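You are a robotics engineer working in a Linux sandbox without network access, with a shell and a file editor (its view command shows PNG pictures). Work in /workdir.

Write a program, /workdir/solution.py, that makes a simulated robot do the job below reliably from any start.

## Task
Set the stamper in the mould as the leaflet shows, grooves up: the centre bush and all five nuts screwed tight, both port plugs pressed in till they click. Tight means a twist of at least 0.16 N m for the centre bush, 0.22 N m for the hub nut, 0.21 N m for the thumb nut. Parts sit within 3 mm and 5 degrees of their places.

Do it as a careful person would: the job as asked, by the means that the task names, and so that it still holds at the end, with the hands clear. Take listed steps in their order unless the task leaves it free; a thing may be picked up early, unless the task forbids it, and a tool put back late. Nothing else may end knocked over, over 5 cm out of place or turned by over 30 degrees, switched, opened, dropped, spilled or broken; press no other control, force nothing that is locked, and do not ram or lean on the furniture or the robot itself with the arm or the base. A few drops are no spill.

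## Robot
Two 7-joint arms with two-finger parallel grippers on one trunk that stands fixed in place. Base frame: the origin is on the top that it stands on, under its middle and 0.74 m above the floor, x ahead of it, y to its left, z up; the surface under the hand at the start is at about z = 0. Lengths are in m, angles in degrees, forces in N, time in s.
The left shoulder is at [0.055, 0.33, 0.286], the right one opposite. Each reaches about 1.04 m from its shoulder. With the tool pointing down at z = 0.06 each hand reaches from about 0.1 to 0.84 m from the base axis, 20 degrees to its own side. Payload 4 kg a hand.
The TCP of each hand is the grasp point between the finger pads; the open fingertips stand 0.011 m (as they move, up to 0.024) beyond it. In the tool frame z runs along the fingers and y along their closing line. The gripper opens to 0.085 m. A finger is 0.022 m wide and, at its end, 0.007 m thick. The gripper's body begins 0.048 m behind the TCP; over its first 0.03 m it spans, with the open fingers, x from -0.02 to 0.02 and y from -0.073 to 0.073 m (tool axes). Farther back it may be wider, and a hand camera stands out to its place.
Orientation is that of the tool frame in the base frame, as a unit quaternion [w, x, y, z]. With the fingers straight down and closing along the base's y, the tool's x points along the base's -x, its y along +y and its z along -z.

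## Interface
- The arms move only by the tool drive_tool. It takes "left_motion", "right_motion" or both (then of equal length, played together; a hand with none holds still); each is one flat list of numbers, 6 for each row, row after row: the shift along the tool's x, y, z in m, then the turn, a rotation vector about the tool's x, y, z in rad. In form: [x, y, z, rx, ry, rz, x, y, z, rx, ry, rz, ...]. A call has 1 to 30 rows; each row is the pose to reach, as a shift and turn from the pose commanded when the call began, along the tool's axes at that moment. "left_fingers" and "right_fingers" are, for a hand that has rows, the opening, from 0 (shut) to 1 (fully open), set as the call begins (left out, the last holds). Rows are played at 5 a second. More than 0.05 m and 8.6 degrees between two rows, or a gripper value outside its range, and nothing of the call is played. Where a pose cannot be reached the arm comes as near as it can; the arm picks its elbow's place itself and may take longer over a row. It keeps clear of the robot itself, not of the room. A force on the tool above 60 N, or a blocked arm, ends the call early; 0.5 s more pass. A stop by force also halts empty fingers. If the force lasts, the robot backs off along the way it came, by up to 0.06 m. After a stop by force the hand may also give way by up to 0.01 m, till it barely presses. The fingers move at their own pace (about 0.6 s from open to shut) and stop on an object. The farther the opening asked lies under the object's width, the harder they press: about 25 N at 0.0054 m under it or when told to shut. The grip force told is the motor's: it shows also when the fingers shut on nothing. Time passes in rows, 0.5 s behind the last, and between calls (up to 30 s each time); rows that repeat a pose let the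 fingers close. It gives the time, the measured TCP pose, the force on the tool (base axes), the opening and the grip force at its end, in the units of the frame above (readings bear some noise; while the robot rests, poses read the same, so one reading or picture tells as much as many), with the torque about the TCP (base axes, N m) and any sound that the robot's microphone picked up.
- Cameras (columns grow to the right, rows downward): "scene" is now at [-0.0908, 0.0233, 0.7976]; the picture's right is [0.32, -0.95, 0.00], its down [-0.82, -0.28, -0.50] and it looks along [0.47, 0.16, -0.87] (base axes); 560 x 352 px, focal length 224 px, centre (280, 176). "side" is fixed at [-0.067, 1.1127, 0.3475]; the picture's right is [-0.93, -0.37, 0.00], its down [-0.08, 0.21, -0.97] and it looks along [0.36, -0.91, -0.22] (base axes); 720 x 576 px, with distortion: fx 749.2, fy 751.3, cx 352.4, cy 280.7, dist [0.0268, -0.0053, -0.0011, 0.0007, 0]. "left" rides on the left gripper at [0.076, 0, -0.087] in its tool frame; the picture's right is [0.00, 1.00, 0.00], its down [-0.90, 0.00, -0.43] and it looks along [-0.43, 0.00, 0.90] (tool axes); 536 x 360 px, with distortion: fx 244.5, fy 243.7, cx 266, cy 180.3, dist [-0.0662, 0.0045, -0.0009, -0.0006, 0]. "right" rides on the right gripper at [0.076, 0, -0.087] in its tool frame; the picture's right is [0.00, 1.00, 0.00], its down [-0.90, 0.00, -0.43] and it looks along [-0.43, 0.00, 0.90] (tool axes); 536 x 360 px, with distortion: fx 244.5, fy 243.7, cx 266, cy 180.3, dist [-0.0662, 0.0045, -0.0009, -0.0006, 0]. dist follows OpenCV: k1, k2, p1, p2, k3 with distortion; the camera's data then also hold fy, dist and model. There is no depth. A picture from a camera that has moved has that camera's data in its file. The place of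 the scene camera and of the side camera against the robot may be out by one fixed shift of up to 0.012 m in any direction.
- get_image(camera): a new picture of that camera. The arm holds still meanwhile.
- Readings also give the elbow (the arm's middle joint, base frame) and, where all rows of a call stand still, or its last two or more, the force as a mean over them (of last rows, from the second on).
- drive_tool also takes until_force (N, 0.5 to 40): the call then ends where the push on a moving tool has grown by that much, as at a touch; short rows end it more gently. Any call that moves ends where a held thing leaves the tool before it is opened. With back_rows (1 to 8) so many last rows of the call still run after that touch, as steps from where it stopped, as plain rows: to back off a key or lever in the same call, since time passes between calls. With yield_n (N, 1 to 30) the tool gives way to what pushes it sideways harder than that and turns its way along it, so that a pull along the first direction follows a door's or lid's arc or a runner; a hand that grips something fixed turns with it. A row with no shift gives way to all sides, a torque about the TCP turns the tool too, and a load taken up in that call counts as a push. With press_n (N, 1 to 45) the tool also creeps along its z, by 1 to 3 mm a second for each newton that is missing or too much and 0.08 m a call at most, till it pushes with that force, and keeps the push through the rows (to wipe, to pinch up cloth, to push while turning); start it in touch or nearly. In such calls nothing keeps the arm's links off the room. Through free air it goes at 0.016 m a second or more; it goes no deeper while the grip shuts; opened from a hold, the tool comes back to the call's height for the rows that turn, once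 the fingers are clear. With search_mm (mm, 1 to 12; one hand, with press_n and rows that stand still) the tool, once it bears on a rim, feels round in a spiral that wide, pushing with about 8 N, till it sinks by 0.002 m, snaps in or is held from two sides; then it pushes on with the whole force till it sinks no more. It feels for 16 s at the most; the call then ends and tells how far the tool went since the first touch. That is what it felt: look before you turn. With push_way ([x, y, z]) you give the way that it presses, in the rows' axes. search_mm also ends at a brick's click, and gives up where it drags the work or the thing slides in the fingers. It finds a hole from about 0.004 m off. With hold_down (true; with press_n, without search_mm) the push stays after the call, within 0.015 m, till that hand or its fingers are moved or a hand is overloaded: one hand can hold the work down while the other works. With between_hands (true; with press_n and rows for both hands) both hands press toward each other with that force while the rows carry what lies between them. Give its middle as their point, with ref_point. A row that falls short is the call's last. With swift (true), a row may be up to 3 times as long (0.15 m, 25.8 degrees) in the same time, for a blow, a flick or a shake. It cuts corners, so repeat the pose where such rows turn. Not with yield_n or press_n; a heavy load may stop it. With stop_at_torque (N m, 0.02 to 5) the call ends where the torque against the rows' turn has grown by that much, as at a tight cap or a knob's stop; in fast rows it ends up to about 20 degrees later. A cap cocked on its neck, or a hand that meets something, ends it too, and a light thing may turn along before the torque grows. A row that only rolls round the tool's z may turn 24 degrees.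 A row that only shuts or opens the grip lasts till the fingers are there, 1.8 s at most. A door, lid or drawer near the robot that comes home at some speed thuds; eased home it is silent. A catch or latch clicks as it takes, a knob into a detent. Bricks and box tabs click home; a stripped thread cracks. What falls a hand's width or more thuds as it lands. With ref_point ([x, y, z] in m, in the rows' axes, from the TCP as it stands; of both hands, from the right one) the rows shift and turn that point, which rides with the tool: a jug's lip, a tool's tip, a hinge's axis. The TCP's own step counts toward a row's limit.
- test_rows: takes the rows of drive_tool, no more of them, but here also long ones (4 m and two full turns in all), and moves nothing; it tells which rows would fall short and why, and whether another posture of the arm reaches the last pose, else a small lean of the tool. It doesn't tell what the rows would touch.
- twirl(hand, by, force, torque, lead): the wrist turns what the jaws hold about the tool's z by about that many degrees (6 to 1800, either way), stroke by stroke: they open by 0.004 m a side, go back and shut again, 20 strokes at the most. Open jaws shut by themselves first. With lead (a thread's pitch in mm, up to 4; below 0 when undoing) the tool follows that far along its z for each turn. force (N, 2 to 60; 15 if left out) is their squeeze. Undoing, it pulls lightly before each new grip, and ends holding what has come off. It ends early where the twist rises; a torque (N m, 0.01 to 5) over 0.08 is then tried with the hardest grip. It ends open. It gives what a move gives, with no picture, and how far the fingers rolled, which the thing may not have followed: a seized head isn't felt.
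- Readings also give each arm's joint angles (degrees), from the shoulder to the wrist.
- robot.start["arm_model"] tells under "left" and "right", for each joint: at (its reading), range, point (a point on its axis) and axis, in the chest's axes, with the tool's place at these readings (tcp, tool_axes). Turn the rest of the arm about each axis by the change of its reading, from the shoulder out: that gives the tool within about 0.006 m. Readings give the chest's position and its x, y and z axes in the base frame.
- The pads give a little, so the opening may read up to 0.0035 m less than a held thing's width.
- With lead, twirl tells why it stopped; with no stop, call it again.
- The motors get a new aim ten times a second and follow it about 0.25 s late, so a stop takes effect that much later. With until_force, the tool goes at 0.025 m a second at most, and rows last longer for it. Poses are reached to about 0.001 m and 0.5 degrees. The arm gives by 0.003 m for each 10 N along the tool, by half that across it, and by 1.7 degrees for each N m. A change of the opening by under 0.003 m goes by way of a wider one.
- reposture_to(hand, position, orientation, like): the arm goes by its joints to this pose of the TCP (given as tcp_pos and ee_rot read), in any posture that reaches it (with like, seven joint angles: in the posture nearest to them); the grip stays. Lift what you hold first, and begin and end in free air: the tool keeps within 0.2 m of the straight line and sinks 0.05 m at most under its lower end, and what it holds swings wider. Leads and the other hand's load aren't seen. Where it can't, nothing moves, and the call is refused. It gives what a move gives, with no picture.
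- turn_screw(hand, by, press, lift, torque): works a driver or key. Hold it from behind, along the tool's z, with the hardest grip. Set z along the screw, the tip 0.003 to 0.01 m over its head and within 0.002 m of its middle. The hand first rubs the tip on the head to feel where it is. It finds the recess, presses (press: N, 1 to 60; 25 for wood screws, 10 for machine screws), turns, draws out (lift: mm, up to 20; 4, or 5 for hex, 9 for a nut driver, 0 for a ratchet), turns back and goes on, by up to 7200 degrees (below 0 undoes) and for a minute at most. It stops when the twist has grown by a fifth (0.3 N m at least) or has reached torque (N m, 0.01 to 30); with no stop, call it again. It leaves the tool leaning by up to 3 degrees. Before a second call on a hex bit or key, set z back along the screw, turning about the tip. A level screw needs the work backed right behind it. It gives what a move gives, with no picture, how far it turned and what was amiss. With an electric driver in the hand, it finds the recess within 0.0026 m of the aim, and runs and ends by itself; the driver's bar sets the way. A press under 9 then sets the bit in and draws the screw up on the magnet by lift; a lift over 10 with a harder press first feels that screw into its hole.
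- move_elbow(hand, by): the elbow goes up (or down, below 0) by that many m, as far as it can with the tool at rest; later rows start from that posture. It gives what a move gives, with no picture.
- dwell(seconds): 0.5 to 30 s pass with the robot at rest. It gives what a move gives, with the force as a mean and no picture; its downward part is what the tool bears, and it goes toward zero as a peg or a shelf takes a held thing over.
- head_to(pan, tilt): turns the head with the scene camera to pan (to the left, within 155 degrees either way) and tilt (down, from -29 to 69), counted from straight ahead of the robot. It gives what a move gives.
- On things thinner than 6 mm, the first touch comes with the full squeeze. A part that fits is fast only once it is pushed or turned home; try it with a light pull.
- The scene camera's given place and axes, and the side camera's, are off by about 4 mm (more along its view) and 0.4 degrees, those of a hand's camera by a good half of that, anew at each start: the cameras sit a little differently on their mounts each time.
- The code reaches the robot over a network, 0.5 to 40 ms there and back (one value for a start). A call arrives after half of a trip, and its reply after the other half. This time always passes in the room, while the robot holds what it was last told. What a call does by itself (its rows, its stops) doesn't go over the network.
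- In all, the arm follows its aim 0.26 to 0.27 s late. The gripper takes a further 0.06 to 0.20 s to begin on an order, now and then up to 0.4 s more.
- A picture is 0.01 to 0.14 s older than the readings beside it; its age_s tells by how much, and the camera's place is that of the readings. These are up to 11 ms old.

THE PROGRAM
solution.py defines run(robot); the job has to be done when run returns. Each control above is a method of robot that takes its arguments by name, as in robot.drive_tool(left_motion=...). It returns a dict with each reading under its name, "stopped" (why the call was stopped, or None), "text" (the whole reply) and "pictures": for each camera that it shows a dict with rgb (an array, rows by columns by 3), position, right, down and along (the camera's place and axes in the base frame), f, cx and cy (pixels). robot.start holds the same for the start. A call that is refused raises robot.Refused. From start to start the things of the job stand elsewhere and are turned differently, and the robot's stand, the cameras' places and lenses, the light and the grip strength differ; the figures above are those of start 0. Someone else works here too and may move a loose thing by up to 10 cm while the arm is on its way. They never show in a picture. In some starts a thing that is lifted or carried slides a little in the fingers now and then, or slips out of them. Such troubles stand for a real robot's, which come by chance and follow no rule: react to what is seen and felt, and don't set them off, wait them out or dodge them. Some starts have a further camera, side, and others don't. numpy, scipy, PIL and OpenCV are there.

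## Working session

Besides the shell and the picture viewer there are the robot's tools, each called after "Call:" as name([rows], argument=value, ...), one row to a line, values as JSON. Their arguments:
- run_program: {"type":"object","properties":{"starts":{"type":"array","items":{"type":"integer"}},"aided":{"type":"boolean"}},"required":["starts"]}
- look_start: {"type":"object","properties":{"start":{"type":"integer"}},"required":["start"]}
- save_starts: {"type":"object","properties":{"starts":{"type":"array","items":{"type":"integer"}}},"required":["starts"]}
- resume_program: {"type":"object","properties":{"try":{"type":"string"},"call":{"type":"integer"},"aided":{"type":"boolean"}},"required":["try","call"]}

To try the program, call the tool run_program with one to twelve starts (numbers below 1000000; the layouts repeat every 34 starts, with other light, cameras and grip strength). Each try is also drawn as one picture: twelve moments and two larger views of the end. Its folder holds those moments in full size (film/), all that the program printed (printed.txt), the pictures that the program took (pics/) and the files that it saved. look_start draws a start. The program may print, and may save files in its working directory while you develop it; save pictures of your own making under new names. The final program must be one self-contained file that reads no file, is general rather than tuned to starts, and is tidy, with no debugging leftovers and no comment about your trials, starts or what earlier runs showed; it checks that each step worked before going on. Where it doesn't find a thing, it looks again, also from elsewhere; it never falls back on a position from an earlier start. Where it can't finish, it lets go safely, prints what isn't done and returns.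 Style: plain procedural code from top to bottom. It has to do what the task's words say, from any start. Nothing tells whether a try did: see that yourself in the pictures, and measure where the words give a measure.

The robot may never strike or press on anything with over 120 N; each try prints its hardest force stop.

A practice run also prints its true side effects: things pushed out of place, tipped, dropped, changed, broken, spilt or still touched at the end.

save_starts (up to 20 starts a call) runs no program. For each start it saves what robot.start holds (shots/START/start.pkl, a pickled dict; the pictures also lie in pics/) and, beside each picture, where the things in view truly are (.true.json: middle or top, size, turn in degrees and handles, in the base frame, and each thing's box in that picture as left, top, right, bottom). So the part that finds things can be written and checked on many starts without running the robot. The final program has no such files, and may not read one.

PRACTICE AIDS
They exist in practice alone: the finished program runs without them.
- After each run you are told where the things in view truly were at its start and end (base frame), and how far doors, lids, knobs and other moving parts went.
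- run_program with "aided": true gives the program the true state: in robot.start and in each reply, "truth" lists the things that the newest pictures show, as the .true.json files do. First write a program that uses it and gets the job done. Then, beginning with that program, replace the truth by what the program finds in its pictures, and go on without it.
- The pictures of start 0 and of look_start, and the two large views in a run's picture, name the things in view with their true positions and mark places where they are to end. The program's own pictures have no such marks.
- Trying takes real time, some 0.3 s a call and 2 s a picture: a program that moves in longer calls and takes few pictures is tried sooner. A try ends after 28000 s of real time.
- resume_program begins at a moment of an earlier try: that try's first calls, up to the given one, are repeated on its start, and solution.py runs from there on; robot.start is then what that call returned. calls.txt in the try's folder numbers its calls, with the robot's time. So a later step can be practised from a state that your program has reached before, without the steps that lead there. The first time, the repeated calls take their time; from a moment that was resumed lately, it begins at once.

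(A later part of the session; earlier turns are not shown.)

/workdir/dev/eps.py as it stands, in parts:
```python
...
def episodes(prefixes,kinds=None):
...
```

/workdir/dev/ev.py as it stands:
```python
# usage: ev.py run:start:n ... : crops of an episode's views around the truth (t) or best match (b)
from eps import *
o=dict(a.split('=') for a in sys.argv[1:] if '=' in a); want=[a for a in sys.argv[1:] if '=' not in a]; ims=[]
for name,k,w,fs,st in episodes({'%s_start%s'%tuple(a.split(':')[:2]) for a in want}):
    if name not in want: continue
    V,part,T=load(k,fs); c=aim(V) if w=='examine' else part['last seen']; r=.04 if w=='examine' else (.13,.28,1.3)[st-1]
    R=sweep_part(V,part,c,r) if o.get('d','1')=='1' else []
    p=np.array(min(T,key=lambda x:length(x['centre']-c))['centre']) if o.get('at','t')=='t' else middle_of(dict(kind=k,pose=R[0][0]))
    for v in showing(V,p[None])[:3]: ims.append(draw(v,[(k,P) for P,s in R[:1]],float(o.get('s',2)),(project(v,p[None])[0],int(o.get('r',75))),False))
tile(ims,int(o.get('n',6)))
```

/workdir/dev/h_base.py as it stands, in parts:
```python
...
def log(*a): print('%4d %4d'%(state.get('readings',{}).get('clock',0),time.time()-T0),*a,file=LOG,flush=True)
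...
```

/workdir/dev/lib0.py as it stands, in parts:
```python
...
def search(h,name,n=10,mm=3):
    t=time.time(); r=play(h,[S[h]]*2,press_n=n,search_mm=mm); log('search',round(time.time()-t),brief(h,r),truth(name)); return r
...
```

Call:
run_program(starts=[8,10,12,13,16,17,18,21], aided=true)

```text
start 8: the program ran to its end; ended at 117 s after 92 calls; force stops 0; side effects: none; picture: runs/022_start8/film.png
truly, at the start (base frame, m): guide pillar middle [0.251, 0.406, 0.053], turned 89.0 degrees; guide pillar middle [0.25, 0.346, 0.053], turned 89.0 degrees; nickel stamper middle [0.404, 0.204, 0.051], turned 87.0 degrees; centre pin middle [0.248, 0.286, 0.042], turned 89.0 degrees; clamp ring middle [0.435, -0.418, 0.031], turned -83.0 degrees; spacer sleeve middle [0.2, 0.357, 0.042], turned 89.0 degrees; spacer sleeve middle [0.199, 0.307, 0.042], turned 89.0 degrees; spacer sleeve middle [0.197, 0.257, 0.042], turned 89.0 degrees; spacer sleeve middle [0.196, 0.207, 0.042], turned 89.0 degrees; centre bush middle [0.256, 0.237, 0.053], turned 164.0 degrees; hub nut middle [0.238, -0.358, 0.033], turned 91.0 degrees; thumb nut middle [0.186, -0.308, 0.034], turned 91.0 degrees; thumb nut middle [0.186, -0.358, 0.034], turned 91.0 degrees; thumb nut middle [0.187, -0.408, 0.034], turned 91.0 degrees; thumb nut middle [0.188, -0.458, 0.034], turned 91.0 degrees; red port plug middle [0.235, -0.567, 0.017], turned 172.0 degrees
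truly, at the end (base frame, m): guide pillar middle [0.251, 0.406, 0.053], turned 89.0 degrees; guide pillar middle [0.25, 0.346, 0.053], turned 89.0 degrees; nickel stamper middle [0.404, 0.204, 0.051], turned 87.0 degrees; centre pin middle [0.248, 0.286, 0.042], turned 89.0 degrees; clamp ring middle [0.435, -0.418, 0.031], turned -83.0 degrees; spacer sleeve middle [0.2, 0.357, 0.042], turned 89.0 degrees; spacer sleeve middle [0.199, 0.307, 0.042], turned 89.0 degrees; spacer sleeve middle [0.197, 0.257, 0.042], turned 89.0 degrees; spacer sleeve middle [0.196, 0.207, 0.042], turned 89.0 degrees; centre bush middle [0.256, 0.237, 0.053], turned 164.0 degrees; hub nut middle [0.238, -0.358, 0.033], turned 91.0 degrees; thumb nut middle [0.186, -0.308, 0.034], turned 91.0 degrees; thumb nut middle [0.186, -0.358, 0.034], turned 91.0 degrees; thumb nut middle [0.187, -0.408, 0.034], turned 91.0 degrees; thumb nut middle [0.188, -0.458, 0.034], turned 91.0 degrees; red port plug middle [0.235, -0.567, 0.017], turned 172.0 degrees
Stopped: the right arm cannot be moved out of the way.
The right hand stays where it is: the right arm cannot be moved out of the way.
Not done: bush, stamper, hub nut, pin, sleeve, sleeve, sleeve, sleeve, ring, thumb nut, thumb nut, thumb nut, thumb nut, pillar, pillar, red plug, blue plug.

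start 10: the program ran to its end; ended at 2347 s after 1143 calls; force stops 0; side effects: none; picture: runs/022_start10/film.png
truly, at the start (base frame, m): guide pillar middle [0.235, 0.197, 0.053], turned 65.0 degrees; guide pillar middle [0.21, 0.142, 0.053], turned 65.0 degrees; nickel stamper middle [0.484, 0.178, 0.051], turned 94.0 degrees; centre pin middle [0.184, 0.088, 0.042], turned 65.0 degrees; clamp ring middle [0.438, -0.478, 0.031], turned -88.0 degrees; spacer sleeve middle [0.169, 0.173, 0.042], turned 65.0 degrees; spacer sleeve middle [0.148, 0.127, 0.042], turned 65.0 degrees; spacer sleeve middle [0.126, 0.082, 0.042], turned 65.0 degrees; spacer sleeve middle [0.105, 0.037, 0.042], turned 65.0 degrees; centre bush middle [0.157, 0.024, 0.053], turned 65.0 degrees; hub nut middle [0.281, -0.44, 0.033], turned 90.0 degrees; thumb nut middle [0.229, -0.39, 0.034], turned 90.0 degrees; thumb nut middle [0.229, -0.44, 0.034], turned 90.0 degrees; thumb nut middle [0.229, -0.49, 0.034], turned 90.0 degrees; thumb nut middle [0.229, -0.54, 0.034], turned 90.0 degrees; red port plug middle [0.307, -0.643, 0.017], turned 117.0 degrees
truly, at the end (base frame, m): guide pillar middle [0.235, 0.197, 0.053], turned 65.0 degrees; guide pillar middle [0.21, 0.142, 0.053], turned 65.0 degrees; nickel stamper middle [0.36, -0.17, 0.065], turned 53.0 degrees; centre pin middle [0.355, -0.107, 0.063], turned 31.0 degrees; clamp ring middle [0.36, -0.17, 0.069], turned 0.0 degrees; spacer sleeve middle [0.277, -0.087, 0.044], turned 37.0 degrees; spacer sleeve middle [0.442, -0.252, 0.044], turned -6.0 degrees; spacer sleeve middle [0.278, -0.252, 0.044], turned 19.0 degrees; spacer sleeve middle [0.442, -0.088, 0.044], turned 64.0 degrees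; centre bush middle [0.359, -0.17, 0.055], turned -158.0 degrees; hub nut middle [0.359, -0.17, 0.078], turned 137.0 degrees; thumb nut middle [0.229, -0.39, 0.034], turned 90.0 degrees; thumb nut middle [0.229, -0.44, 0.034], turned 90.0 degrees; thumb nut middle [0.229, -0.49, 0.034], turned 90.0 degrees; thumb nut middle [0.229, -0.54, 0.034], turned 90.0 degrees; red port plug middle [0.307, -0.643, 0.017], turned 117.0 degrees

start 12: the program ran to its end; ended at 2523 s after 1256 calls; force stops 0; side effects: none; picture: runs/022_start12/film.png
truly, at the start (base frame, m): guide pillar middle [0.233, 0.511, 0.053], turned 87.0 degrees; guide pillar middle [0.229, 0.451, 0.053], turned 87.0 degrees; nickel stamper middle [0.423, 0.371, 0.051], turned 113.0 degrees; centre pin middle [0.226, 0.391, 0.042], turned 87.0 degrees; clamp ring middle [0.437, -0.275, 0.031], turned -90.0 degrees; spacer sleeve middle [0.18, 0.464, 0.042], turned 87.0 degrees; spacer sleeve middle [0.177, 0.414, 0.042], turned 87.0 degrees; spacer sleeve middle [0.174, 0.364, 0.042], turned 87.0 degrees; spacer sleeve middle [0.172, 0.314, 0.042], turned 87.0 degrees; centre bush middle [0.224, 0.321, 0.053], turned 87.0 degrees; hub nut middle [0.262, -0.178, 0.033], turned 90.0 degrees; thumb nut middle [0.21, -0.128, 0.034], turned 90.0 degrees; thumb nut middle [0.21, -0.178, 0.034], turned 90.0 degrees; thumb nut middle [0.21, -0.228, 0.034], turned 90.0 degrees; thumb nut middle [0.209, -0.278, 0.034], turned 90.0 degrees; red port plug middle [0.199, 0.013, 0.017], turned -161.0 degrees
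truly, at the end (base frame, m): guide pillar middle [0.324, 0.273, 0.011], turned -122.0 degrees; guide pillar middle [0.229, 0.451, 0.053], turned 87.0 degrees; nickel stamper middle [0.359, 0.08, 0.065], turned 94.0 degrees; centre pin middle [0.393, 0.314, 0.004], turned 55.0 degrees; clamp ring middle [0.359, 0.079, 0.065], turned 0.0 degrees; spacer sleeve middle [0.277, 0.162, 0.044], turned -17.0 degrees; spacer sleeve middle [0.441, -0.002, 0.044], turned 19.0 degrees; spacer sleeve middle [0.277, -0.002, 0.044], turned 97.0 degrees; spacer sleeve middle [0.441, 0.163, 0.044], turned 127.0 degrees; centre bush middle [0.359, 0.08, 0.055], turned 115.0 degrees; hub nut middle [0.359, 0.08, 0.078], turned 60.0 degrees; thumb nut middle [0.441, 0.162, 0.087], turned 112.0 degrees; thumb nut middle [0.277, -0.002, 0.087], turned 103.0 degrees; thumb nut middle [0.441, -0.002, 0.087], turned 121.0 degrees; thumb nut middle [0.277, 0.162, 0.087], turned 102.0 degrees; red port plug middle [0.199, 0.013, 0.017], turned -161.0 degrees

start 13: the program ran to its end; ended at 1642 s after 949 calls; force stops 0; side effects: none; picture: runs/022_start13/film.png
truly, at the start (base frame, m): guide pillar middle [0.241, 0.266, 0.053], turned 80.0 degrees; guide pillar middle [0.231, 0.207, 0.053], turned 80.0 degrees; nickel stamper middle [0.481, 0.181, 0.051], turned 95.0 degrees; centre pin middle [0.221, 0.148, 0.042], turned 80.0 degrees; clamp ring middle [0.452, -0.474, 0.031], turned -91.0 degrees; spacer sleeve middle [0.184, 0.226, 0.042], turned 80.0 degrees; spacer sleeve middle [0.175, 0.176, 0.042], turned 80.0 degrees; spacer sleeve middle [0.166, 0.127, 0.042], turned 80.0 degrees; spacer sleeve middle [0.158, 0.078, 0.042], turned 80.0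 degrees; centre bush middle [0.2, 0.278, 0.053], turned -12.0 degrees; hub nut middle [0.3, -0.496, 0.033], turned 90.0 degrees; thumb nut middle [0.248, -0.446, 0.034], turned 90.0 degrees; thumb nut middle [0.248, -0.496, 0.034], turned 90.0 degrees; thumb nut middle [0.248, -0.546, 0.034], turned 90.0 degrees; thumb nut middle [0.248, -0.596, 0.034], turned 90.0 degrees; red port plug middle [0.162, -0.584, 0.017], turned 129.0 degrees
truly, at the end (base frame, m): guide pillar middle [0.444, -0.034, 0.055], turned 71.0 degrees; guide pillar middle [0.444, -0.305, 0.055], turned -133.0 degrees; nickel stamper middle [0.359, -0.17, 0.065], turned 71.0 degrees; centre pin middle [0.359, -0.17, 0.066], turned -18.0 degrees; clamp ring middle [0.36, -0.17, 0.065], turned 0.0 degrees; spacer sleeve middle [0.277, -0.087, 0.044], turned 38.0 degrees; spacer sleeve middle [0.441, -0.251, 0.044], turned -46.0 degrees; spacer sleeve middle [0.277, -0.251, 0.044], turned 20.0 degrees; spacer sleeve middle [0.441, -0.088, 0.044], turned 47.0 degrees; centre bush middle [0.359, -0.17, 0.055], turned -167.0 degrees; hub nut middle [0.359, -0.17, 0.078], turned 122.0 degrees; thumb nut middle [0.441, -0.088, 0.087], turned 149.0 degrees; thumb nut middle [0.277, -0.252, 0.087], turned 180.0 degrees; thumb nut middle [0.441, -0.252, 0.087], turned 121.0 degrees; thumb nut middle [0.277, -0.088, 0.087], turned 171.0 degrees; red port plug middle [0.426, -0.283, 0.039], turned 91.0 degrees
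Stopped: the right arm cannot be moved out of the way.
The right hand stays where it is: the right arm cannot be moved out of the way.
Not done: red plug, blue plug.

start 16: the program ran to its end; ended at 2310 s after 1214 calls; force stops 0; side effects: none; picture: runs/022_start16/film.png
truly, at the start (base frame, m): guide pillar middle [0.253, 0.223, 0.053], turned 71.0 degrees; guide pillar middle [0.233, 0.166, 0.053], turned 71.0 degrees; nickel stamper middle [0.451, 0.074, 0.051], turned 86.0 degrees; centre pin middle [0.214, 0.11, 0.042], turned 71.0 degrees; clamp ring middle [0.472, -0.516, 0.031], turned -82.0 degrees; spacer sleeve middle [0.189, 0.192, 0.042], turned 71.0 degrees; spacer sleeve middle [0.173, 0.145, 0.042], turned 71.0 degrees; spacer sleeve middle [0.157, 0.097, 0.042], turned 71.0 degrees; spacer sleeve middle [0.141, 0.05, 0.042], turned 71.0 degrees; centre bush middle [0.177, 0.028, 0.053], turned -23.0 degrees; hub nut middle [0.234, -0.643, 0.033], turned -85.0 degrees; thumb nut middle [0.235, -0.438, 0.034], turned 88.0 degrees; thumb nut middle [0.233, -0.488, 0.034], turned 88.0 degrees; thumb nut middle [0.232, -0.538, 0.034], turned 88.0 degrees; thumb nut middle [0.23, -0.588, 0.034], turned 88.0 degrees; red port plug middle [0.351, -0.636, 0.011], turned -88.0 degrees
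truly, at the end (base frame, m): guide pillar middle [0.444, -0.035, 0.055], turned 30.0 degrees; guide pillar middle [0.243, 0.059, 0.011], turned -20.0 degrees; nickel stamper middle [0.36, -0.17, 0.065], turned 63.0 degrees; centre pin middle [0.359, -0.17, 0.066], turned -159.0 degrees; clamp ring middle [0.359, -0.169, 0.065], turned 0.0 degrees; spacer sleeve middle [0.277, -0.087, 0.044], turned -22.0 degrees; spacer sleeve middle [0.441, -0.252, 0.044], turned 145.0 degrees; spacer sleeve middle [0.277, -0.251, 0.044], turned 9.0 degrees; spacer sleeve middle [0.441, -0.088, 0.044], turned 16.0 degrees; centre bush middle [0.359, -0.17, 0.055], turned -37.0 degrees; hub nut middle [0.359, -0.17, 0.078], turned -20.0 degrees; thumb nut middle [0.441, -0.088, 0.087], turned 147.0 degrees; thumb nut middle [0.277, -0.252, 0.087], turned 149.0 degrees; thumb nut middle [0.441, -0.252, 0.087], turned 48.0 degrees; thumb nut middle [0.277, -0.088, 0.087], turned -160.0 degrees; red port plug middle [0.351, -0.636, 0.011], turned -88.0 degrees

start 17: the program ran to its end; ended at 371 s after 222 calls; force stops 0; side effects: none; picture: runs/022_start17/film.png
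truly, at the start (base frame, m): guide pillar middle [0.253, 0.341, 0.053], turned 76.0 degrees; guide pillar middle [0.238, 0.283, 0.053], turned 76.0 degrees; nickel stamper middle [0.42, 0.231, 0.051], turned 83.0 degrees; centre pin middle [0.223, 0.224, 0.042], turned 76.0 degrees; clamp ring middle [0.412, -0.437, 0.031], turned -104.0 degrees; spacer sleeve middle [0.192, 0.305, 0.042], turned 76.0 degrees; spacer sleeve middle [0.18, 0.256, 0.042], turned 76.0 degrees; spacer sleeve middle [0.168, 0.208, 0.042], turned 76.0 degrees; spacer sleeve middle [0.155, 0.159, 0.042], turned 76.0 degrees; centre bush middle [0.208, 0.156, 0.053], turned 76.0 degrees; hub nut middle [0.233, -0.374, 0.033], turned 82.0 degrees; thumb nut middle [0.189, -0.318, 0.034], turned 82.0 degrees; thumb nut middle [0.182, -0.367, 0.034], turned 82.0 degrees; thumb nut middle [0.175, -0.417, 0.034], turned 82.0 degrees; thumb nut middle [0.168, -0.466, 0.034], turned 82.0 degrees; red port plug middle [0.196, -0.16, 0.017], turned 7.0 degrees
truly, at the end (base frame, m): guide pillar middle [0.253, 0.341, 0.053], turned 76.0 degrees; guide pillar middle [0.238, 0.283, 0.053], turned 76.0 degrees; nickel stamper middle [0.42, 0.231, 0.051], turned 83.0 degrees; centre pin middle [0.223, 0.224, 0.042], turned 76.0 degrees; clamp ring middle [0.412, -0.437, 0.031], turned -104.0 degrees; spacer sleeve middle [0.192, 0.305, 0.042], turned 76.0 degrees; spacer sleeve middle [0.18, 0.256, 0.042], turned 76.0 degrees; spacer sleeve middle [0.168, 0.208, 0.042], turned 76.0 degrees; spacer sleeve middle [0.155, 0.159, 0.042], turned 76.0 degrees; centre bush middle [0.347, -0.055, 0.085], turned 67.0 degrees; hub nut middle [0.233, -0.374, 0.033], turned 82.0 degrees; thumb nut middle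 [0.189, -0.318, 0.034], turned 82.0 degrees; thumb nut middle [0.182, -0.367, 0.034], turned 82.0 degrees; thumb nut middle [0.175, -0.417, 0.034], turned 82.0 degrees; thumb nut middle [0.168, -0.466, 0.034], turned 82.0 degrees; red port plug middle [0.196, -0.16, 0.017], turned 7.0 degrees
Stopped: the bush is nowhere within sight and reach.
Not done: bush, stamper, hub nut, pin, sleeve, sleeve, sleeve, sleeve, ring, thumb nut, thumb nut, thumb nut, thumb nut, pillar, pillar, red plug, blue plug.

start 18: the program ran to its end; ended at 2320 s after 1204 calls; force stops 0; side effects: none; picture: runs/022_start18/film.png
truly, at the start (base frame, m): guide pillar middle [0.231, 0.468, 0.053], turned 88.0 degrees; guide pillar middle [0.229, 0.408, 0.053], turned 88.0 degrees; nickel stamper middle [0.474, 0.369, 0.051], turned 95.0 degrees; centre pin middle [0.228, 0.348, 0.042], turned 88.0 degrees; clamp ring middle [0.485, -0.313, 0.031], turned -95.0 degrees; spacer sleeve middle [0.18, 0.42, 0.042], turned 88.0 degrees; spacer sleeve middle [0.178, 0.37, 0.042], turned 88.0 degrees; spacer sleeve middle [0.177, 0.32, 0.042], turned 88.0 degrees; spacer sleeve middle [0.175, 0.27, 0.042], turned 88.0 degrees; centre bush middle [0.22, 0.299, 0.053], turned 101.0 degrees; hub nut middle [0.29, -0.21, 0.033], turned 90.0 degrees; thumb nut middle [0.229, -0.19, 0.034], turned 90.0 degrees; thumb nut middle [0.229, -0.24, 0.034], turned 90.0 degrees; thumb nut middle [0.229, -0.29, 0.034], turned 90.0 degrees; thumb nut middle [0.229, -0.34, 0.034], turned 90.0 degrees; red port plug middle [0.215, -0.132, 0.017], turned 53.0 degrees
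truly, at the end (base frame, m): guide pillar middle [0.444, 0.165, 0.055], turned -115.0 degrees; guide pillar middle [0.412, 0.17, 0.073], turned 85.0 degrees; nickel stamper middle [0.359, 0.031, 0.065], turned 55.0 degrees; centre pin middle [0.359, 0.03, 0.066], turned -49.0 degrees; clamp ring middle [0.359, 0.031, 0.065], turned -90.0 degrees; spacer sleeve middle [0.277, 0.112, 0.044], turned 75.0 degrees; spacer sleeve middle [0.442, -0.052, 0.044], turned 48.0 degrees; spacer sleeve middle [0.277, -0.052, 0.044], turned 118.0 degrees; spacer sleeve middle [0.441, 0.113, 0.044], turned 139.0 degrees; centre bush middle [0.359, 0.03, 0.055], turned -39.0 degrees; hub nut middle [0.359, 0.03, 0.078], turned 85.0 degrees; thumb nut middle [0.441, 0.112, 0.087], turned 80.0 degrees; thumb nut middle [0.277, -0.052, 0.087], turned 98.0 degrees; thumb nut middle [0.441, -0.052, 0.087], turned 121.0 degrees; thumb nut middle [0.277, 0.112, 0.087], turned 119.0 degrees; red port plug middle [0.215, -0.132, 0.017], turned 53.0 degrees

start 21: the program ran to its end; ended at 2246 s after 1032 calls; force stops 0; side effects: none; picture: runs/022_start21/film.png
truly, at the start (base frame, m): guide pillar middle [0.172, 0.238, 0.053], turned 104.0 degrees; guide pillar middle [0.186, 0.18, 0.053], turned 104.0 degrees; nickel stamper middle [0.447, 0.191, 0.051], turned 110.0 degrees; centre pin middle [0.201, 0.122, 0.042], turned 104.0 degrees; clamp ring middle [0.455, -0.528, 0.031], turned -94.0 degrees; spacer sleeve middle [0.135, 0.178, 0.042], turned 104.0 degrees; spacer sleeve middle [0.147, 0.129, 0.042], turned 104.0 degrees; spacer sleeve middle [0.159, 0.081, 0.042], turned 104.0 degrees; spacer sleeve middle [0.171, 0.032, 0.042], turned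 104.0 degrees; centre bush middle [0.219, 0.054, 0.053], turned 104.0 degrees; hub nut middle [0.281, -0.44, 0.033], turned 90.0 degrees; thumb nut middle [0.229, -0.39, 0.034], turned 90.0 degrees; thumb nut middle [0.229, -0.44, 0.034], turned 90.0 degrees; thumb nut middle [0.229, -0.49, 0.034], turned 90.0 degrees; thumb nut middle [0.229, -0.54, 0.034], turned 90.0 degrees; red port plug middle [0.181, -0.393, 0.017], turned -127.0 degrees
truly, at the end (base frame, m): guide pillar middle [0.444, -0.035, 0.055], turned 73.0 degrees; guide pillar middle [0.373, -0.051, 0.073], turned 78.0 degrees; nickel stamper middle [0.359, -0.17, 0.065], turned 78.0 degrees; centre pin middle [0.321, -0.18, 0.063], turned -7.0 degrees; clamp ring middle [0.36, -0.17, 0.065], turned -90.0 degrees; spacer sleeve middle [0.277, -0.252, 0.044], turned 63.0 degrees; spacer sleeve middle [0.441, -0.088, 0.044], turned 68.0 degrees; centre bush middle [0.359, -0.17, 0.055], turned -1.0 degrees; hub nut middle [0.359, -0.17, 0.078], turned 106.0 degrees; thumb nut middle [0.441, -0.088, 0.087], turned 93.0 degrees; thumb nut middle [0.277, -0.252, 0.087], turned 98.0 degrees; thumb nut middle [0.441, -0.252, 0.087], turned 138.0 degrees; thumb nut middle [0.277, -0.088, 0.087], turned 102.0 degrees; red port plug middle [0.181, -0.393, 0.017], turned -127.0 degrees; blue port plug middle [0.148, -0.518, 0.017], turned -167.0 degrees; stamper stand middle [0.447, 0.191, 0.026], turned 110.0 degrees
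```

```bash
cd /workdir; for d in runs/022_*; do echo "== $d: $(grep -E '=====' $d/log.txt | awk '{printf "%s@%s ",substr($4,1,3),$1}')"; grep -E "FAILED|Error" $d/log.txt | cut -c1-100; done; dev/T 022_start8 60 120 log 260 14; tail -42 runs/022_start8/rd.txt | head -22 | sed -E 's/ F .* J/ J/' | cut -c1-150
```

```text
== runs/022_start10: bus@120 sta@354 hub@425 pin@623 sle@1473 sle@1494 sle@1740 sle@1762 rin@1784 
1473 3229 FAILED the pin does not go home
    if t-T0>DEV.get('limit',400): raise TimeoutError('dev limit')
TimeoutError: dev limit
== runs/022_start12: bus@113 sta@357 hub@432 pin@612 sle@1413 sle@1436 sle@1458 sle@1525 rin@1893 thu@1981 thu@2149 thu@2197 thu@2236 pil@2387 
1413 2946 FAILED the pin does not go home
    if t-T0>DEV.get('limit',400): raise TimeoutError('dev limit')
TimeoutError: dev limit
== runs/022_start13: bus@103 sta@351 hub@413 pin@546 sle@636 sle@703 sle@725 sle@801 rin@824 thu@906 thu@923 thu@942 thu@967 pil@1054 pil@1148 red@1391 
1633 2829 FAILED the right arm cannot be moved out of the way
== runs/022_start16: bus@111 sta@327 hub@388 pin@573 sle@787 sle@883 sle@904 sle@1024 rin@1160 thu@1228 thu@1246 thu@1264 thu@1364 pil@1383 pil@1454 
    if t-T0>DEV.get('limit',400): raise TimeoutError('dev limit')
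TimeoutError: dev limit
== runs/022_start17: bus@113 
 347  666 FAILED the bush is nowhere within sight and reach
== runs/022_start18: bus@114 sta@398 hub@473 pin@659 sle@752 sle@773 sle@794 sle@819 rin@979 thu@1054 thu@1154 thu@1185 thu@1251 pil@1271 pil@1453 
    if t-T0>DEV.get('limit',400): raise TimeoutError('dev limit')
TimeoutError: dev limit
== runs/022_start21: bus@104 sta@346 hub@410 pin@631 sle@1508 sle@1592 sle@1613 sle@1685 rin@1707 thu@1781 thu@1862 thu@1879 thu@1908 pil@1981 pil@2001 
1508 3316 FAILED the pin does not go home
    if t-T0>DEV.get('limit',400): raise TimeoutError('dev limit')
TimeoutError: dev limit
== runs/022_start8: 
 69 68 find_mould -> [309.2 -70.3 0. ] tilt 0.0 yaw 0.1
 107 105 ! #71 right OOR: (row 2: the arm would meet the robot's body; short by 0.008 m and 0.0 degrees)
 108 107 ! #73 right OOR: (row 3: the arm would meet the robot's body; short by 0.011 m and 0.0 degrees)
 116 119 {'get_image': (33,27),'reposture_to': (7,17),'test_rows': (15,3),'drive_tool': (37,67)}
7 12.7 drive_ l park<wake_up p [-13.6, 742.9, 246.7] J [-60, 26, 59, 97, -23, 71, 24] 
9 17.1 drive_ r park<wake_up p [376.9, -561.6, 303.2] J [-26, 12, 13, 94, -3, 75, 72] 
10 21.2 drive_ r park<wake_up p [-13.8, -741.6, 251.4] J [-64, 23, 52, 97, -19, 70, 20] 
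12 22.8 drive_ l glide<rise p [-13.5, 742.9, 249.2] J [-60, 26, 59, 97, -23, 71, 24] 
13 26.0 repost l straighten<travel<go_to_best<look_at p [-13.7, 743.4, 251.1] J [-98, 18, 3, 95, -1, 67, 1] 
16 31.8 drive_ l travel<go_to_best p [304.8, -32.1, 162.1] J [25, 40, -50, 94, 31, 67, -24] 
18 34.8 repost l straighten<travel<go_to_best<look_at p [305.6, -32.1, 162.6] J [53, 30, -4, 95, 3, 60, 2] 
21 37.0 drive_ l travel<go_to_best p [283.9, -163.8, 157.2] J [65, 49, -12, 63, 17, 83, 27] 
24 40.1 drive_ l travel<go_to_best p [238.8, -64.8, 161.8] J [44, 30, -35, 103, 27, 54, 88] 
26 41.1 drive_ r glide<rise p [-13.3, -742.0, 251.6] J [-64, 23, 52, 97, -19, 70, 19] 
27 44.1 repost r straighten<travel<go_to_best<look_at p [-13.5, -742.6, 251.0] J [-98, 18, 3, 96, -1, 66, 1] 
30 48.7 drive_ l park<travel p [445.6, 481.5, 206.6] J [-16, 21, 7, 100, -1, 60, 55] 
31 52.8 drive_ l park<travel p [-10.4, 744.2, 249.1] J [-65, 23, 49, 96, -18, 70, 19] 
33 58.2 drive_ r travel<go_to_best p [313.7, 8.6, 162.1] J [21, 38, -50, 97, 29, 65, -35] 
35 61.2 repost r straighten<travel<go_to_best<look_at p [314.0, 8.3, 162.4] J [52, 28, -1, 98, 0, 59, -8] 
38 63.9 drive_ r travel<go_to_best p [318.7, -125.9, 163.0] J [45, 16, 13, 118, -10, 50, -41] 
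41 69.2 drive_ r travel<go_to_best p [243.9, -53.2, 163.4] J [43, 16, -22, 119, 16, 47, 74] 
44 73.9 drive_ r travel<go_to_best p [144.9, -561.2, 236.8] J [-29, -4, 33, 124, 8, 60, 73] 
47 77.4 drive_ r travel<go_to_best p [160.6, -587.6, 237.1] J [-34, 4, 38, 117, -3, 64, -1] 
50 79.7 drive_ r travel<go_to_best p [378.1, -582.4, 236.9] J [-20, 21, 27, 96, -10, 70, 4] 
53 83.4 drive_ r travel<go_to_best p [481.0, -610.5, 238.6] J [-29, 29, 3, 80, 4, 70, 90] 
56 87.9 drive_ r travel<go_to_best p [68.8, -213.9, 234.6] J [38, -24, -29, 135, -9, 70, 30] 
```

```bash
cd /workdir && tail -21 runs/022_start8/rd.txt | head -14| sed -E 's/ F .* J/ J/' | cut -c1-130; echo; dev/T 022_start13 1590 1634 log 230 12;  dev/T 022_start13 1605 1630 rd 250 12 | sed -E 's/ F .* J/ J/'
```

```text
56 87.9 drive_ r travel<go_to_best p [68.8, -213.9, 234.6] J [38, -24, -29, 135, -9, 70, 30] 
59 90.7 drive_ r travel<go_to_best p [-3.6, -181.3, 230.8] J [54, -7, -63, 127, 2, 69, 33] 
61 94.6 repost r straighten<travel<go_to_best<look_at p [-2.3, -180.8, 230.6] J [116, -4, -8, 128, 6, 70, 23] 
63 95.7 drive_ l glide<rise p [-11.1, 745.5, 250.4] J [-65, 23, 49, 96, -18, 70, 19] 
64 98.5 repost l straighten<travel<go_to_best<look_at p [-11.7, 744.2, 250.9] J [-98, 18, 2, 95, -1, 67, 1] 
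66 100.0 drive_ r glide<rise p [-2.1, -180.8, 270.5] J [122, -8, -2, 123, 6, 78, 24] 
67 102.1 drive_ r glide<park p [-25.5, -149.1, 270.2] J [122, -2, -3, 118, 7, 78, 23] 
68 103.5 drive_ r glide<rise p [-25.4, -148.6, 310.0] J [121, -4, -3, 112, 6, 86, 24] 
69 105.6 drive_ r glide<park p [-48.1, -114.7, 309.3] J [121, 2, -4, 106, 7, 85, 24] 
70 107.0 drive_ r glide<rise p [-48.3, -115.2, 350.2] J [120, 0, -5, 100, 6, 93, 25] 
71 108.3 drive_ r glide<park p [-59.6, -99.9, 350.0] J [120, 3, -5, 98, 7, 93, 24] 
73 109.5 drive_ r glide<rise p [-60.0, -99.7, 370.1] J [120, 2, -5, 94, 7, 97, 25] 
75 110.2 drive_ r glide<park p [-60.9, -98.5, 369.8] J [120, 3, -5, 94, 7, 97, 25] 
77 111.0 drive_ r glide<rise p [-60.9, -98.6, 369.7] J [120, 3, -5, 94, 7, 97, 25] 

1633 2829 FAILED the right arm cannot be moved out of the way
918 1605.9 repost r straighten<travel<go_to_best<look_at p [502.5,71.4,231.1] J [42,28,6,90,-20,41,36] 
921 1609.8 drive_ r travel<go_to_best p [5.3,-200.1,278.4] J [87,-11,-9,124,-7,81,-19] 
924 1612.9 drive_ r travel<go_to_best p [-63.3,-291.0,202.2] J [117,8,-43,129,1,70,-12] 
926 1614.6 repost r straighten<travel<go_to_best<look_at p [-63.3,-291.1,201.9] J [133,6,-24,130,-1,70,-7] 
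928 1615.7 drive_ l glide<rise p [-17.9,740.7,250.2] J [-54,30,71,97,-30,75,32] 
929 1619.5 repost l straighten<travel<go_to_best<look_at p [-15.3,741.6,251.0] J [-99,18,3,95,-1,67,1] 
931 1621.0 drive_ r glide<rise p [-63.2,-290.7,242.5] J [131,1,-25,125,-2,79,-5] 
932 1623.1 drive_ r glide<park p [-99.3,-275.4,242.3] J [132,7,-26,119,-1,80,-8] 
933 1624.5 drive_ r glide<rise p [-99.8,-274.4,283.0] J [131,3,-26,114,-2,88,-7] 
934 1626.7 drive_ r glide<park p [-136.2,-258.5,282.8] J [136,9,-23,108,-1,88,-9] 
935 1628.0 drive_ r glide<rise p [-136.1,-257.6,322.6] J [135,7,-23,103,-1,96,-8] 
```

```bash
cd /workdir && dev/T 022_start17 113 347 log 175 22; echo; dev/T 022_start12 612 860 log 175 40
```

```text
 113 119 scan -> 17 views
 113 143 find_trays -> ['[203.8 249.3 0. ] tilt 0.0 yaw 75.9','[199.7 -420.8 0. ] tilt 0.0 yaw 82.0']
 113 159 sweep_part -> ring #81 c=[411.9 -438.1 31.4] tilt 0/0 err=[-0.1 -1.1 0.4] 1.08/0/0 1.07/0/0 1.06/0/0 1.06/0/0 1.05/0/0
 113 170 sweep_part -> stamper #81 c=[419.6 229.8 50.9] tilt 0/0 err=[-0.4 -1.2 -0.1] 0.95/0/0 0.95/0/0 0.95/0/0 0.94/0/0 0.94/0/0
 113 183 sweep_part -> bush #81 c=[207.8 155.3 53. ] tilt 0/0 err=[-0.2 -0.7 0. ] 0.85/0/0 0.59/175/1 0.48/90/14 0.47/90/14 0.45/89/40
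 113 221 sweep_part -> bush #81 c=[180. -427.7 54.9] tilt 16/0 err=[-28. -583.7 1.9] 0.44/16/0 0.42/12/51 0.36/103/33 0.31/91/33 0.30/95/34
 113 256 sweep_part -> hub nut #81 c=[173.1 210.8 49.3] tilt 90/0 err=[-59.9 584.8 16.3] 0.38/90/0 0.34/87/13 0.31/88/14 0.23/89/90 0.20/87/89
 113 293 sweep_part -> hub nut #81 c=[233.5 -375.4 32.9] tilt 2/0 err=[0.5 -1.4 -0.1] 0.93/2/0 0.93/2/0 0.92/2/0 0.92/2/0 0.45/86/0
 113 307 sweep_part -> red plug #81 c=[195.5 -161. 16.5] tilt 2/0 err=[-0.5 -1. -0.5] 1.03/2/0 0.78/180/1 0.47/2/252 0.43/87/20 0.42/80/259
 113 321 sweep_part -> blue plug #81 c=[177.9 -597.6 9.9] tilt 90 0.78/90/0 0.77/90/0 0.68/179/24 0.67/173/24 0.41/8/404
 113 321 ===== bush (0,0)
 146 352 reach_for -> left [-50.3 0.1 0.3 -8. 0.3] cramped=False span=22 to [358.9 -71. 33. ]
 146 353 pick_up #84 0.86 c=[208.1 155.1 53. ] tilt 0/0 err=[0.1 -0.9 0. ] 
 152 362 measure_grip #88 0.93 c=[207.3 155.3 83.7] tilt 0/0 err=[-0.7 -0.7 -0.3] d=[-1.1 0. 0. ] 0.4deg
 152 362 pick_up -> True p=[208.4 154.1 115.3] F=[0.7 0.3 -2.6] M=[0. -2. -2.] gap=22.7 g=39.2
 158 371 DROP bush [309.9 5.6 99.5]
 162 376 put -> False
 162 376 let_go foot=136.9 p=[359.4 -71.1 195.5] F=[0.3 -0.8 -1.1] M=[-5. 2. 1.] gap=0.0 g=29.6
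 164 379 seek bush
 174 396 scan -> 5 views
 174 398 find_trays -> ['[203.8 249.3 0. ] tilt 0.0 yaw 75.9','[199.7 -420.8 0. ] tilt 0.0 yaw 82.0']
 174 403 sweep_part -> bush #113 c=[321.2 -13.1 84.3] tilt 0/0 err=[0.2 -1.1 -0.7] 0.91/0/0 0.63/175/1 0.42/90/15 0.41/87/15 0.37/88/39

 612 1146 press_home -> True clicks 0
 612 1146 ===== pin (0,0)
 615 1149 reach_for -> left [13.4 0.1 -13.4 -16. -0. ] cramped=False span=7 to [358.7 79.5 41. ]
 615 1151 pick_up #304 1.06 [202.4 411.8 0. ] tilt 0.0 yaw 86.8 
 621 1160 pick_up -> True p=[228.6 390.3 111.8] F=[0.1 -0.7 -0.1] M=[-2. -1. -1.] gap=7.2 g=29.3
 623 1163 DROP pin [345.9 261. 68.4]
 627 1168 put -> False
 627 1168 let_go foot=156.8 p=[368.7 143.9 234.5] F=[-0.4 -0.5 1.2] M=[1. -2. -4.] gap=0.2 g=23.6
 629 1171 seek pin
 638 1186 scan -> 3 views
 638 1187 find_trays -> ['[201.9 411.9 0. ] tilt 0.0 yaw 86.8','[234.2 -228.6 0. ] tilt 0.0 yaw 89.9']
 638 1199 sweep_part -> pin #323 c=[475. 99.2 27.4] tilt 89/90 err=[83. -213.8 23.4] 0.60/89/0 0.56/89/6 0.54/89/11 0.53/90/187 0.49/88/219
 664 1235 sweep_part -> pin #333 c=[475. 96.6 27.4] tilt 90/90 err=[83. -216.4 23.4] 0.54/90/0 0.53/90/83 0.53/90/76 0.53/90/84 0.51/90/43
 664 1235 examine -> True c=[475. 96.6 27.4] tilt 90/90 err=[83. -216.4 23.4]
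 664 1235 seek -> True
 664 1235 drag c=[475. 96.6 27.4] tilt 90/90 err=[83. -216.4 23.4]
 669 1245 ! #336 stopped in (left hand): TOUCH
 676 1253 before rise p=[477.9 161.6 51.7] F=[1. -3.1 10.8] M=[-12. 3. 6.] gap=0.0 g=24.3
 678 1255 drag -> True
 678 1255 seek pin
 692 1280 sweep_part -> pin #348 c=[475.2 105.2 27.2] tilt 90/90 err=[83.2 -207.8 23.2] 0.52/90/0 0.50/90/28 0.49/90/32 0.49/90/9 0.49/90/32
 692 1280 examine -> True c=[475.2 105.2 27.2] tilt 90/90 err=[83.2 -207.8 23.2]
 692 1280 seek -> True
 692 1329 drag c=[475.2 105.2 27.2] tilt 90/90 err=[83.2 -207.8 23.2]
 724 1366 ! #351 stopped in (left hand): TOUCH
 730 1373 before rise p=[475.4 171.6 51.8] F=[-1.1 -2.8 4.4] M=[-11. 0. 1.] gap=0.0 g=24.2
 732 1374 drag -> True
 732 1374 seek pin
 747 1398 sweep_part -> pin #364 c=[475.1 104.9 27. ] tilt 90/90 err=[83.1 -208.1 23. ] 0.52/90/0 0.52/90/77 0.52/90/9 0.52/90/9 0.48/90/4
 747 1398 examine -> True c=[475.1 104.3 26.8] tilt 90/90 err=[83.1 -208.7 22.8]
 747 1398 seek -> True
 747 1447 drag c=[475.1 104.3 26.8] tilt 90/90 err=[83.1 -208.7 22.8]
 779 1484 ! #367 stopped in (left hand): TOUCH
 785 1490 before rise p=[475.5 170.8 51.6] F=[0.2 -2.8 4.3] M=[-7. -2. -5.] gap=0.0 g=23.9
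 787 1492 drag -> True
 787 1492 seek pin
 802 1517 sweep_part -> pin #379 c=[475.1 63.8 27.8] tilt 90/90 err=[83.1 -249.2 23.8] 0.45/90/0 0.41/90/65 0.41/90/102 0.41/90/146 0.32/89/155
 802 1517 examine -> True c=[475.1 63.8 27.8] tilt 90/90 err=[83.1 -249.2 23.8]
 802 1517 seek -> True
 802 1574 drag c=[475.1 63.8 27.8] tilt 90/90 err=[83.1 -249.2 23.8]
```

```bash
cd /workdir && dev/T 022_start17 175 347 log 160 24 | grep -v -E "find_trays|seek ->|scan"; cd dev; python3 ev.py 022:12:333 022:12:379 at=b s=1.7; cp /tmp/m.png /tmp/m1.png
```

```text
 190 425 sweep_part -> bush #122 c=[339.8 -46.7 72.8] tilt 92/0 err=[-7.2 8.3 -12.2] 0.32/92/0 0.31/88/54 0.31/89/1 0.31/89/54 0.31/88/56
 190 425 examine -> False None
 207 463 sweep_part -> bush #136 c=[321.2 -13.1 84.3] tilt 0/0 err=[-25.8 41.9 -0.7] 0.91/0/0 0.63/175/1 0.42/90/15 0.41/87/15 0.33/86/40
 347 666 sweep_part -> bush #220 c=[321.2 -13.1 84.3] tilt 0/0 err=[-25.8 41.9 -0.7] 0.91/0/0 0.63/175/1 0.42/90/15 0.41/87/15 0.37/88/39
 347 666 FAILED the bush is nowhere within sight and reach
```

View /tmp/m1.png

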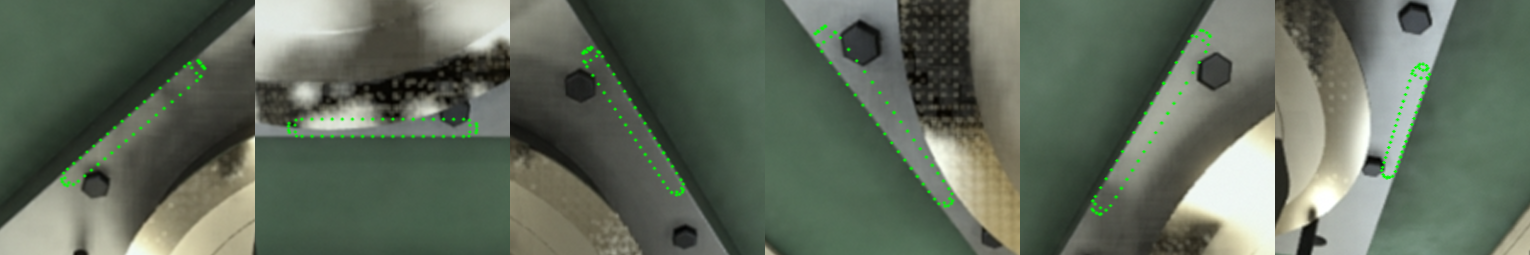

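```bash
cd /workdir && cat > dev/B <<'E'
#!/usr/bin/env python3
# brief: dev/B run t0 t1 : one compact line per attempt
import sys,re,numpy as np
o=''; 
for l in open(f'/workdir/runs/{sys.argv[1]}/log.txt'):
    w=l.split()
    if not w or not w[0].isdigit() or not int(sys.argv[2])<=int(w[0])<=int(sys.argv[3]): continue
    def V(s): return np.array(s.split(),float)
    def C():
        m=re.search(r'c=\[(.*?)\] tilt (\S+)(?: err=\[(.*?)\])?',l); 
        return '' if not m else ','.join('%.0f'%x for x in V(m[1]))+' t'+m[2]+(' e%.0f'%np.linalg.norm(V(m[3])) if m[3] else '')
    if '=====' in l: o+=f'\n=={" ".join(w[3:])}'
    elif ' DROP' in l: o+=' DROP'
    elif re.search(r' seek [a-z]',l): o+=f'\n{w[0]}:'; sc=''
    elif 'scan ->' in l: o+=' scan'
    elif 'sweep_part' in l: m=re.search(r'(#\d+).*? (-?\d\.\d\d)/',l); sc=m[1]+' '+m[2] if m else '-'
    elif 'examine -> True' in l: o+=f' [{sc} {C()}]'
    elif 'examine -> False' in l: o+=f' no({sc})'
    elif 'reach_for' in l: m=re.search(r'-> (\w).*?\[(.*?)\] cramped=(\w).*span=(\d+) to \[(.*?)\]',l); o+=f" {m[1].upper() if m[3]=='T' else m[1]}{V(m[2])[3]:.0f}>z{V(m[5])[2]:.0f}"
    elif re.search(r'(pick_up|measure_grip|glance) #',l): o+=f' {w[2][0]}{w[4][1:] if w[4][0]=="0" else w[4]}'+(lambda e:'' if not e or int(e[1])<3 else 'e'+e[1])(re.search(r' e(\d+)',C()))
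    elif 'pick_up ->' in l: o+=' held' if 'True' in l else ' MISS'
    elif 'put ->' in l: o+=' put' if 'True' in l else ' noput'
    elif 'drag ->' in l: o+=' drag'+w[-1][0]
    elif 'uncover ->' in l: o+=' unc'+w[-1][0]
    elif 'press_home ->' in l: o+=' press'+w[4][0]
    elif 'screw_tight ->' in l: o+=' screw'+w[4][0]
    elif 'left the tool' in l: o+=' SLIP'
    elif ' went' in l: o+=' sank' if 'SANK' in l else ' search'
    elif 'OOR' in l: o+=' OOR'
    elif 'FAILED' in l or 'REFUSED' in l: o+=' '+' '.join(w[2:])[:80]
print('\n'.join(o.strip().split('\n')[:int((sys.argv+[30])[4])]))
E
chmod +x dev/B; dev/B 022_start10 623 1473 9; dev/B 022_start21 631 1508 8;  dev/B 022_start13 546 636; dev/B 022_start16 573 787; dev/B 022_start18 659 752; dev/B 022_start10 1784 3000 8; dev/B 022_start16 1454 3000 10; dev/B 022_start18 1453 3000 8; dev/B 022_start21 2001 3000 5;dev/B 022_start13 1148 3000 12
```

```text
pressT
==pin (0, 0) r0>z41 p1.11 held DROP noput
640: scan [#343 0.48 476,-154,28 t90/90 e131] dragT
726: [#364 0.46 476,-188,27 t90/90 e145] dragT
788: [#380 0.52 476,-188,27 t90/90 e145] dragT
845: [#395 0.44 476,-153,27 t89/90 e131] dragT
898: [#416 0.48 476,-188,27 t90/90 e146] uncF
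918: [#425 0.48 476,-150,28 t90/90 e130] uncF
959: [#437 0.42 476,-132,28 t90/90 e126] dragT
pressT
==pin (0, 0) r-0>z41 p1.04 held DROP noput
651: scan [#313 0.47 475,-139,28 t90/90 e163] dragT
733: [#328 0.43 476,-145,30 t85/90 e162] dragT
788: [#343 0.49 475,-155,28 t88/90 e160] dragT
838: [#357 0.52 475,-154,27 t90/90 e160] dragT
894: [#372 0.46 475,-143,28 t90/90 e163] uncF
905: [#381 0.46 475,-118,27 t90/90 e170] dragT
pressT
==pin (0, 0) r-0>z41 p1.10 held DROP noput
563: scan [#294 0.60 309,59,4 t87/90 e3] r37>z41 p.67 m.54e3 held put pressT
==sleeve (82, 82)
pressT
==pin (0, 0) r-0>z41 p1.10 held DROP noput
591: scan [#328 0.50 476,-154,27 t90/90 e59] dragT
679: [#343 0.51 475,-152,28 t90/90 e58] dragT
728: [#357 0.62 441,-138,64 t89/90 e1] r14>z41 p.59 m.51 held put pressT
==sleeve (82, 82)
pressT
==pin (0, 0) r-0>z41 p1.12 held DROP noput
688: scan [#350 0.64 295,263,5 t87/90 e2] r12>z41 p.66 m.53e3 held sank put pressT
==sleeve (82, 82)
put g.86
==ring (0, 0) r0>z59 p.89 m.77 held DROP noput
1809: scan [#803 1.02 365,-174,88 t0/0 e1] r0>z59 p.81 m.71 held m.73 put g.87e7
1860: [#830 1.05 361,-170,69 t2/2 e1] r2>z59 p.87 m.72e8 held m.73e6 put g.89
1901: [#857 1.05 361,-170,69 t2/2 e1] r1>z59 p.90 m.71 held m.75 put g.88e7
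1936: [#884 1.05 361,-170,69 t2/2 e1] r2>z59 p.89 m.70 held m.73 put g.87e7
1977: [#911 1.04 359,-169,69 t2/2 e1] r1>z59 p.89 m.69 held m.75 put g.87e7
2012: [#938 1.05 361,-169,69 t2/2 e1] r2>z59 p.88 m.69 held m.72 search put g.89
put g.72
==pillar (85, -135) r-0>z10 p.75 m.53 held DROP noput
1477: scan no(#905 0.31) no(#918 0.25) no(#929 0.26) scan no(#960 0.28) no(#960 0.28) no(#960 0.28) scan [#1045 0.56 536,-570,20 t91/0 e545] dragT
1828: [#1059 0.49 534,-572,22 t94/0 e545] dragT
1879: [#1076 0.52 537,-569,18 t93/0 e544] uncF
1901: no(#1089 0.36) scan [#1111 0.50 517,-449,25 t83/0 e421] R22>z10 p.57e422 MISS
2037: [#1128 0.53 518,-452,21 t88/0 e425] R47>z10 p.36e425 MISS
2092: [#1151 0.44 519,-444,21 t86/0 e417] dragT
2161: [#1170 0.48 517,-444,20 t88/0 e417] uncF
2177: no(#1183 0.40) scan no(#1189 0.48) no(#1189 0.48) [#1200 0.55 405,-463,25 t91/0 e431] dragT
put g.75
==pillar (85, -135) r16>z10 p.78 m.55 held DROP noput
1473: scan no(#890 0.24) no(#906 0.21) no(#918 0.32) scan no(#935 0.50) no(#935 0.50) no(#935 0.50) scan [#1013 0.49 531,-378,28 t91/0 e550] L41>z10 p.57e549 MISS
1817: [#1039 0.47 532,-381,25 t92/0 e554] dragT
1887: [#1053 0.52 533,-388,22 t87/0 e561] R26>z10 p.60e561 MISS
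1944: [#1073 0.49 535,-381,22 t87/0 e555] uncF dragT
1982: [#1093 0.56 535,-381,22 t88/0 e554] uncF
2003: no(#1109 0.42) scan [#1133 0.44 545,-257,28 t88/0 e435] dragF uncF
put g.84
==pillar (85, -135) r-0>z10 p.67 m.52 held DROP noput
2020: scan no(#951 0.25) scan no(#983 0.44) no(#995 0.34) no(-) no(#1021 0.37)
put g.75
==pillar (85, -135) r-0>z10 p.76 m.59 held DROP noput
1167: scan no(#709 0.24) no(#719 0.33) no(#731 0.28) scan [#764 0.71 326,75,11 t89/90 e1] r-39>z10 p.43e4 MISS
1350: [#777 0.72 326,74,12 t90/90 e1] r-40>z10 p.50 m.42 held m.68 put g.95
==red plug (-45, 135)
1391: [#805 1.03 163,-583,17 t1/0 e1] r-1>z18 p1.00 m.75 held DROP noput
1437: scan [#847 0.76 427,-282,39 t89/90 e1] dragF uncF
1467: no(#856 0.60) scan scan no(#901 0.50) FAILED the right arm cannot be moved out of the way OOR OOR OOR
```

```bash
cd /workdir/dev && python3 - <<'E'
from eps import *
seen={}
for name,k,w,fs,st in episodes(['022_'],['pin','pillar']):
    if w=='scan': seen.setdefault((name.split(':')[1],k),[]).append(name.split(':')[2]+'/%d'%st)
print(seen)
E
```

```text
{('10', 'pin'): ['333/1'], ('12', 'pin'): ['323/1'], ('12', 'pillar'): ['1232/1'], ('13', 'pin'): ['285/1'], ('13', 'pillar'): ['642/1', '699/1', '755/2'], ('16', 'pin'): ['318/1'], ('16', 'pillar'): ['843/1', '896/1', '950/2', '1035/3', '1101/1', '1189/1'], ('18', 'pin'): ['341/1'], ('18', 'pillar'): ['798/1', '880/1', '935/2', '1003/3', '1121/1', '1164/1'], ('21', 'pin'): ['304/1', '447/1'], ('21', 'pillar'): ['942/1', '963/2']}
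```

```bash
cd /workdir/dev && python3 ev.py 022:10:333 022:21:304 022:16:950 022:18:935 022:21:963 022:16:318 d=0 s=2.4 r=53; ./E 022_start10 022_start21 022_start18 022_start16 022_start12 k=pin,pillar w=s | head -20
```

```text
022:10:333 pin sc IN  .46 .45 .45 .45 .43 25s
022:12:1232 pillar sc out T.68 T.64 n.50 n.49 .39 13s
022:12:323 pin sc out .60 .56 .54 .53 .49 13s
022:16:1035 pillar sc IN  .52 .52 .48 .47 .44 158s
022:16:1101 pillar sc out .47 .39 .37 .37 .37 18s
022:16:1189 pillar sc out .48 .48 .48 .48 .46 7s
022:16:318 pin sc IN  .52 .47 .46 .46 .46 25s
022:16:843 pillar sc IN  T.71 T.71 T.71 T.71 T.71 11s
022:16:896 pillar sc IN  .42 .34 .33 .33 .33 21s
022:16:950 pillar sc IN  .47 .44 .44 .43 .43 77s
022:18:1003 pillar sc IN  .57 .53 .51 .50 .49 160s
022:18:1121 pillar sc out .49 .44 .43 .42 .40 9s
022:18:1164 pillar sc out .50 .50 .49 .48 .48 15s
022:18:341 pin sc IN  T.71 T.70 T.67 T.67 T.65 8s
022:18:798 pillar sc out n.47 n.45 n.43 .43 .42 8s
022:18:880 pillar sc IN  .36 .34 .33 .33 .33 22s
022:18:935 pillar sc IN  .50 .50 .47 .47 .43 81s
022:21:304 pin sc IN  .54 .53 .53 .53 .52 18s
022:21:447 pin sc out .64 .64 .62 .60 .57 11s
022:21:942 pillar sc IN  .44 .43 .43 .43 .38 26s
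```

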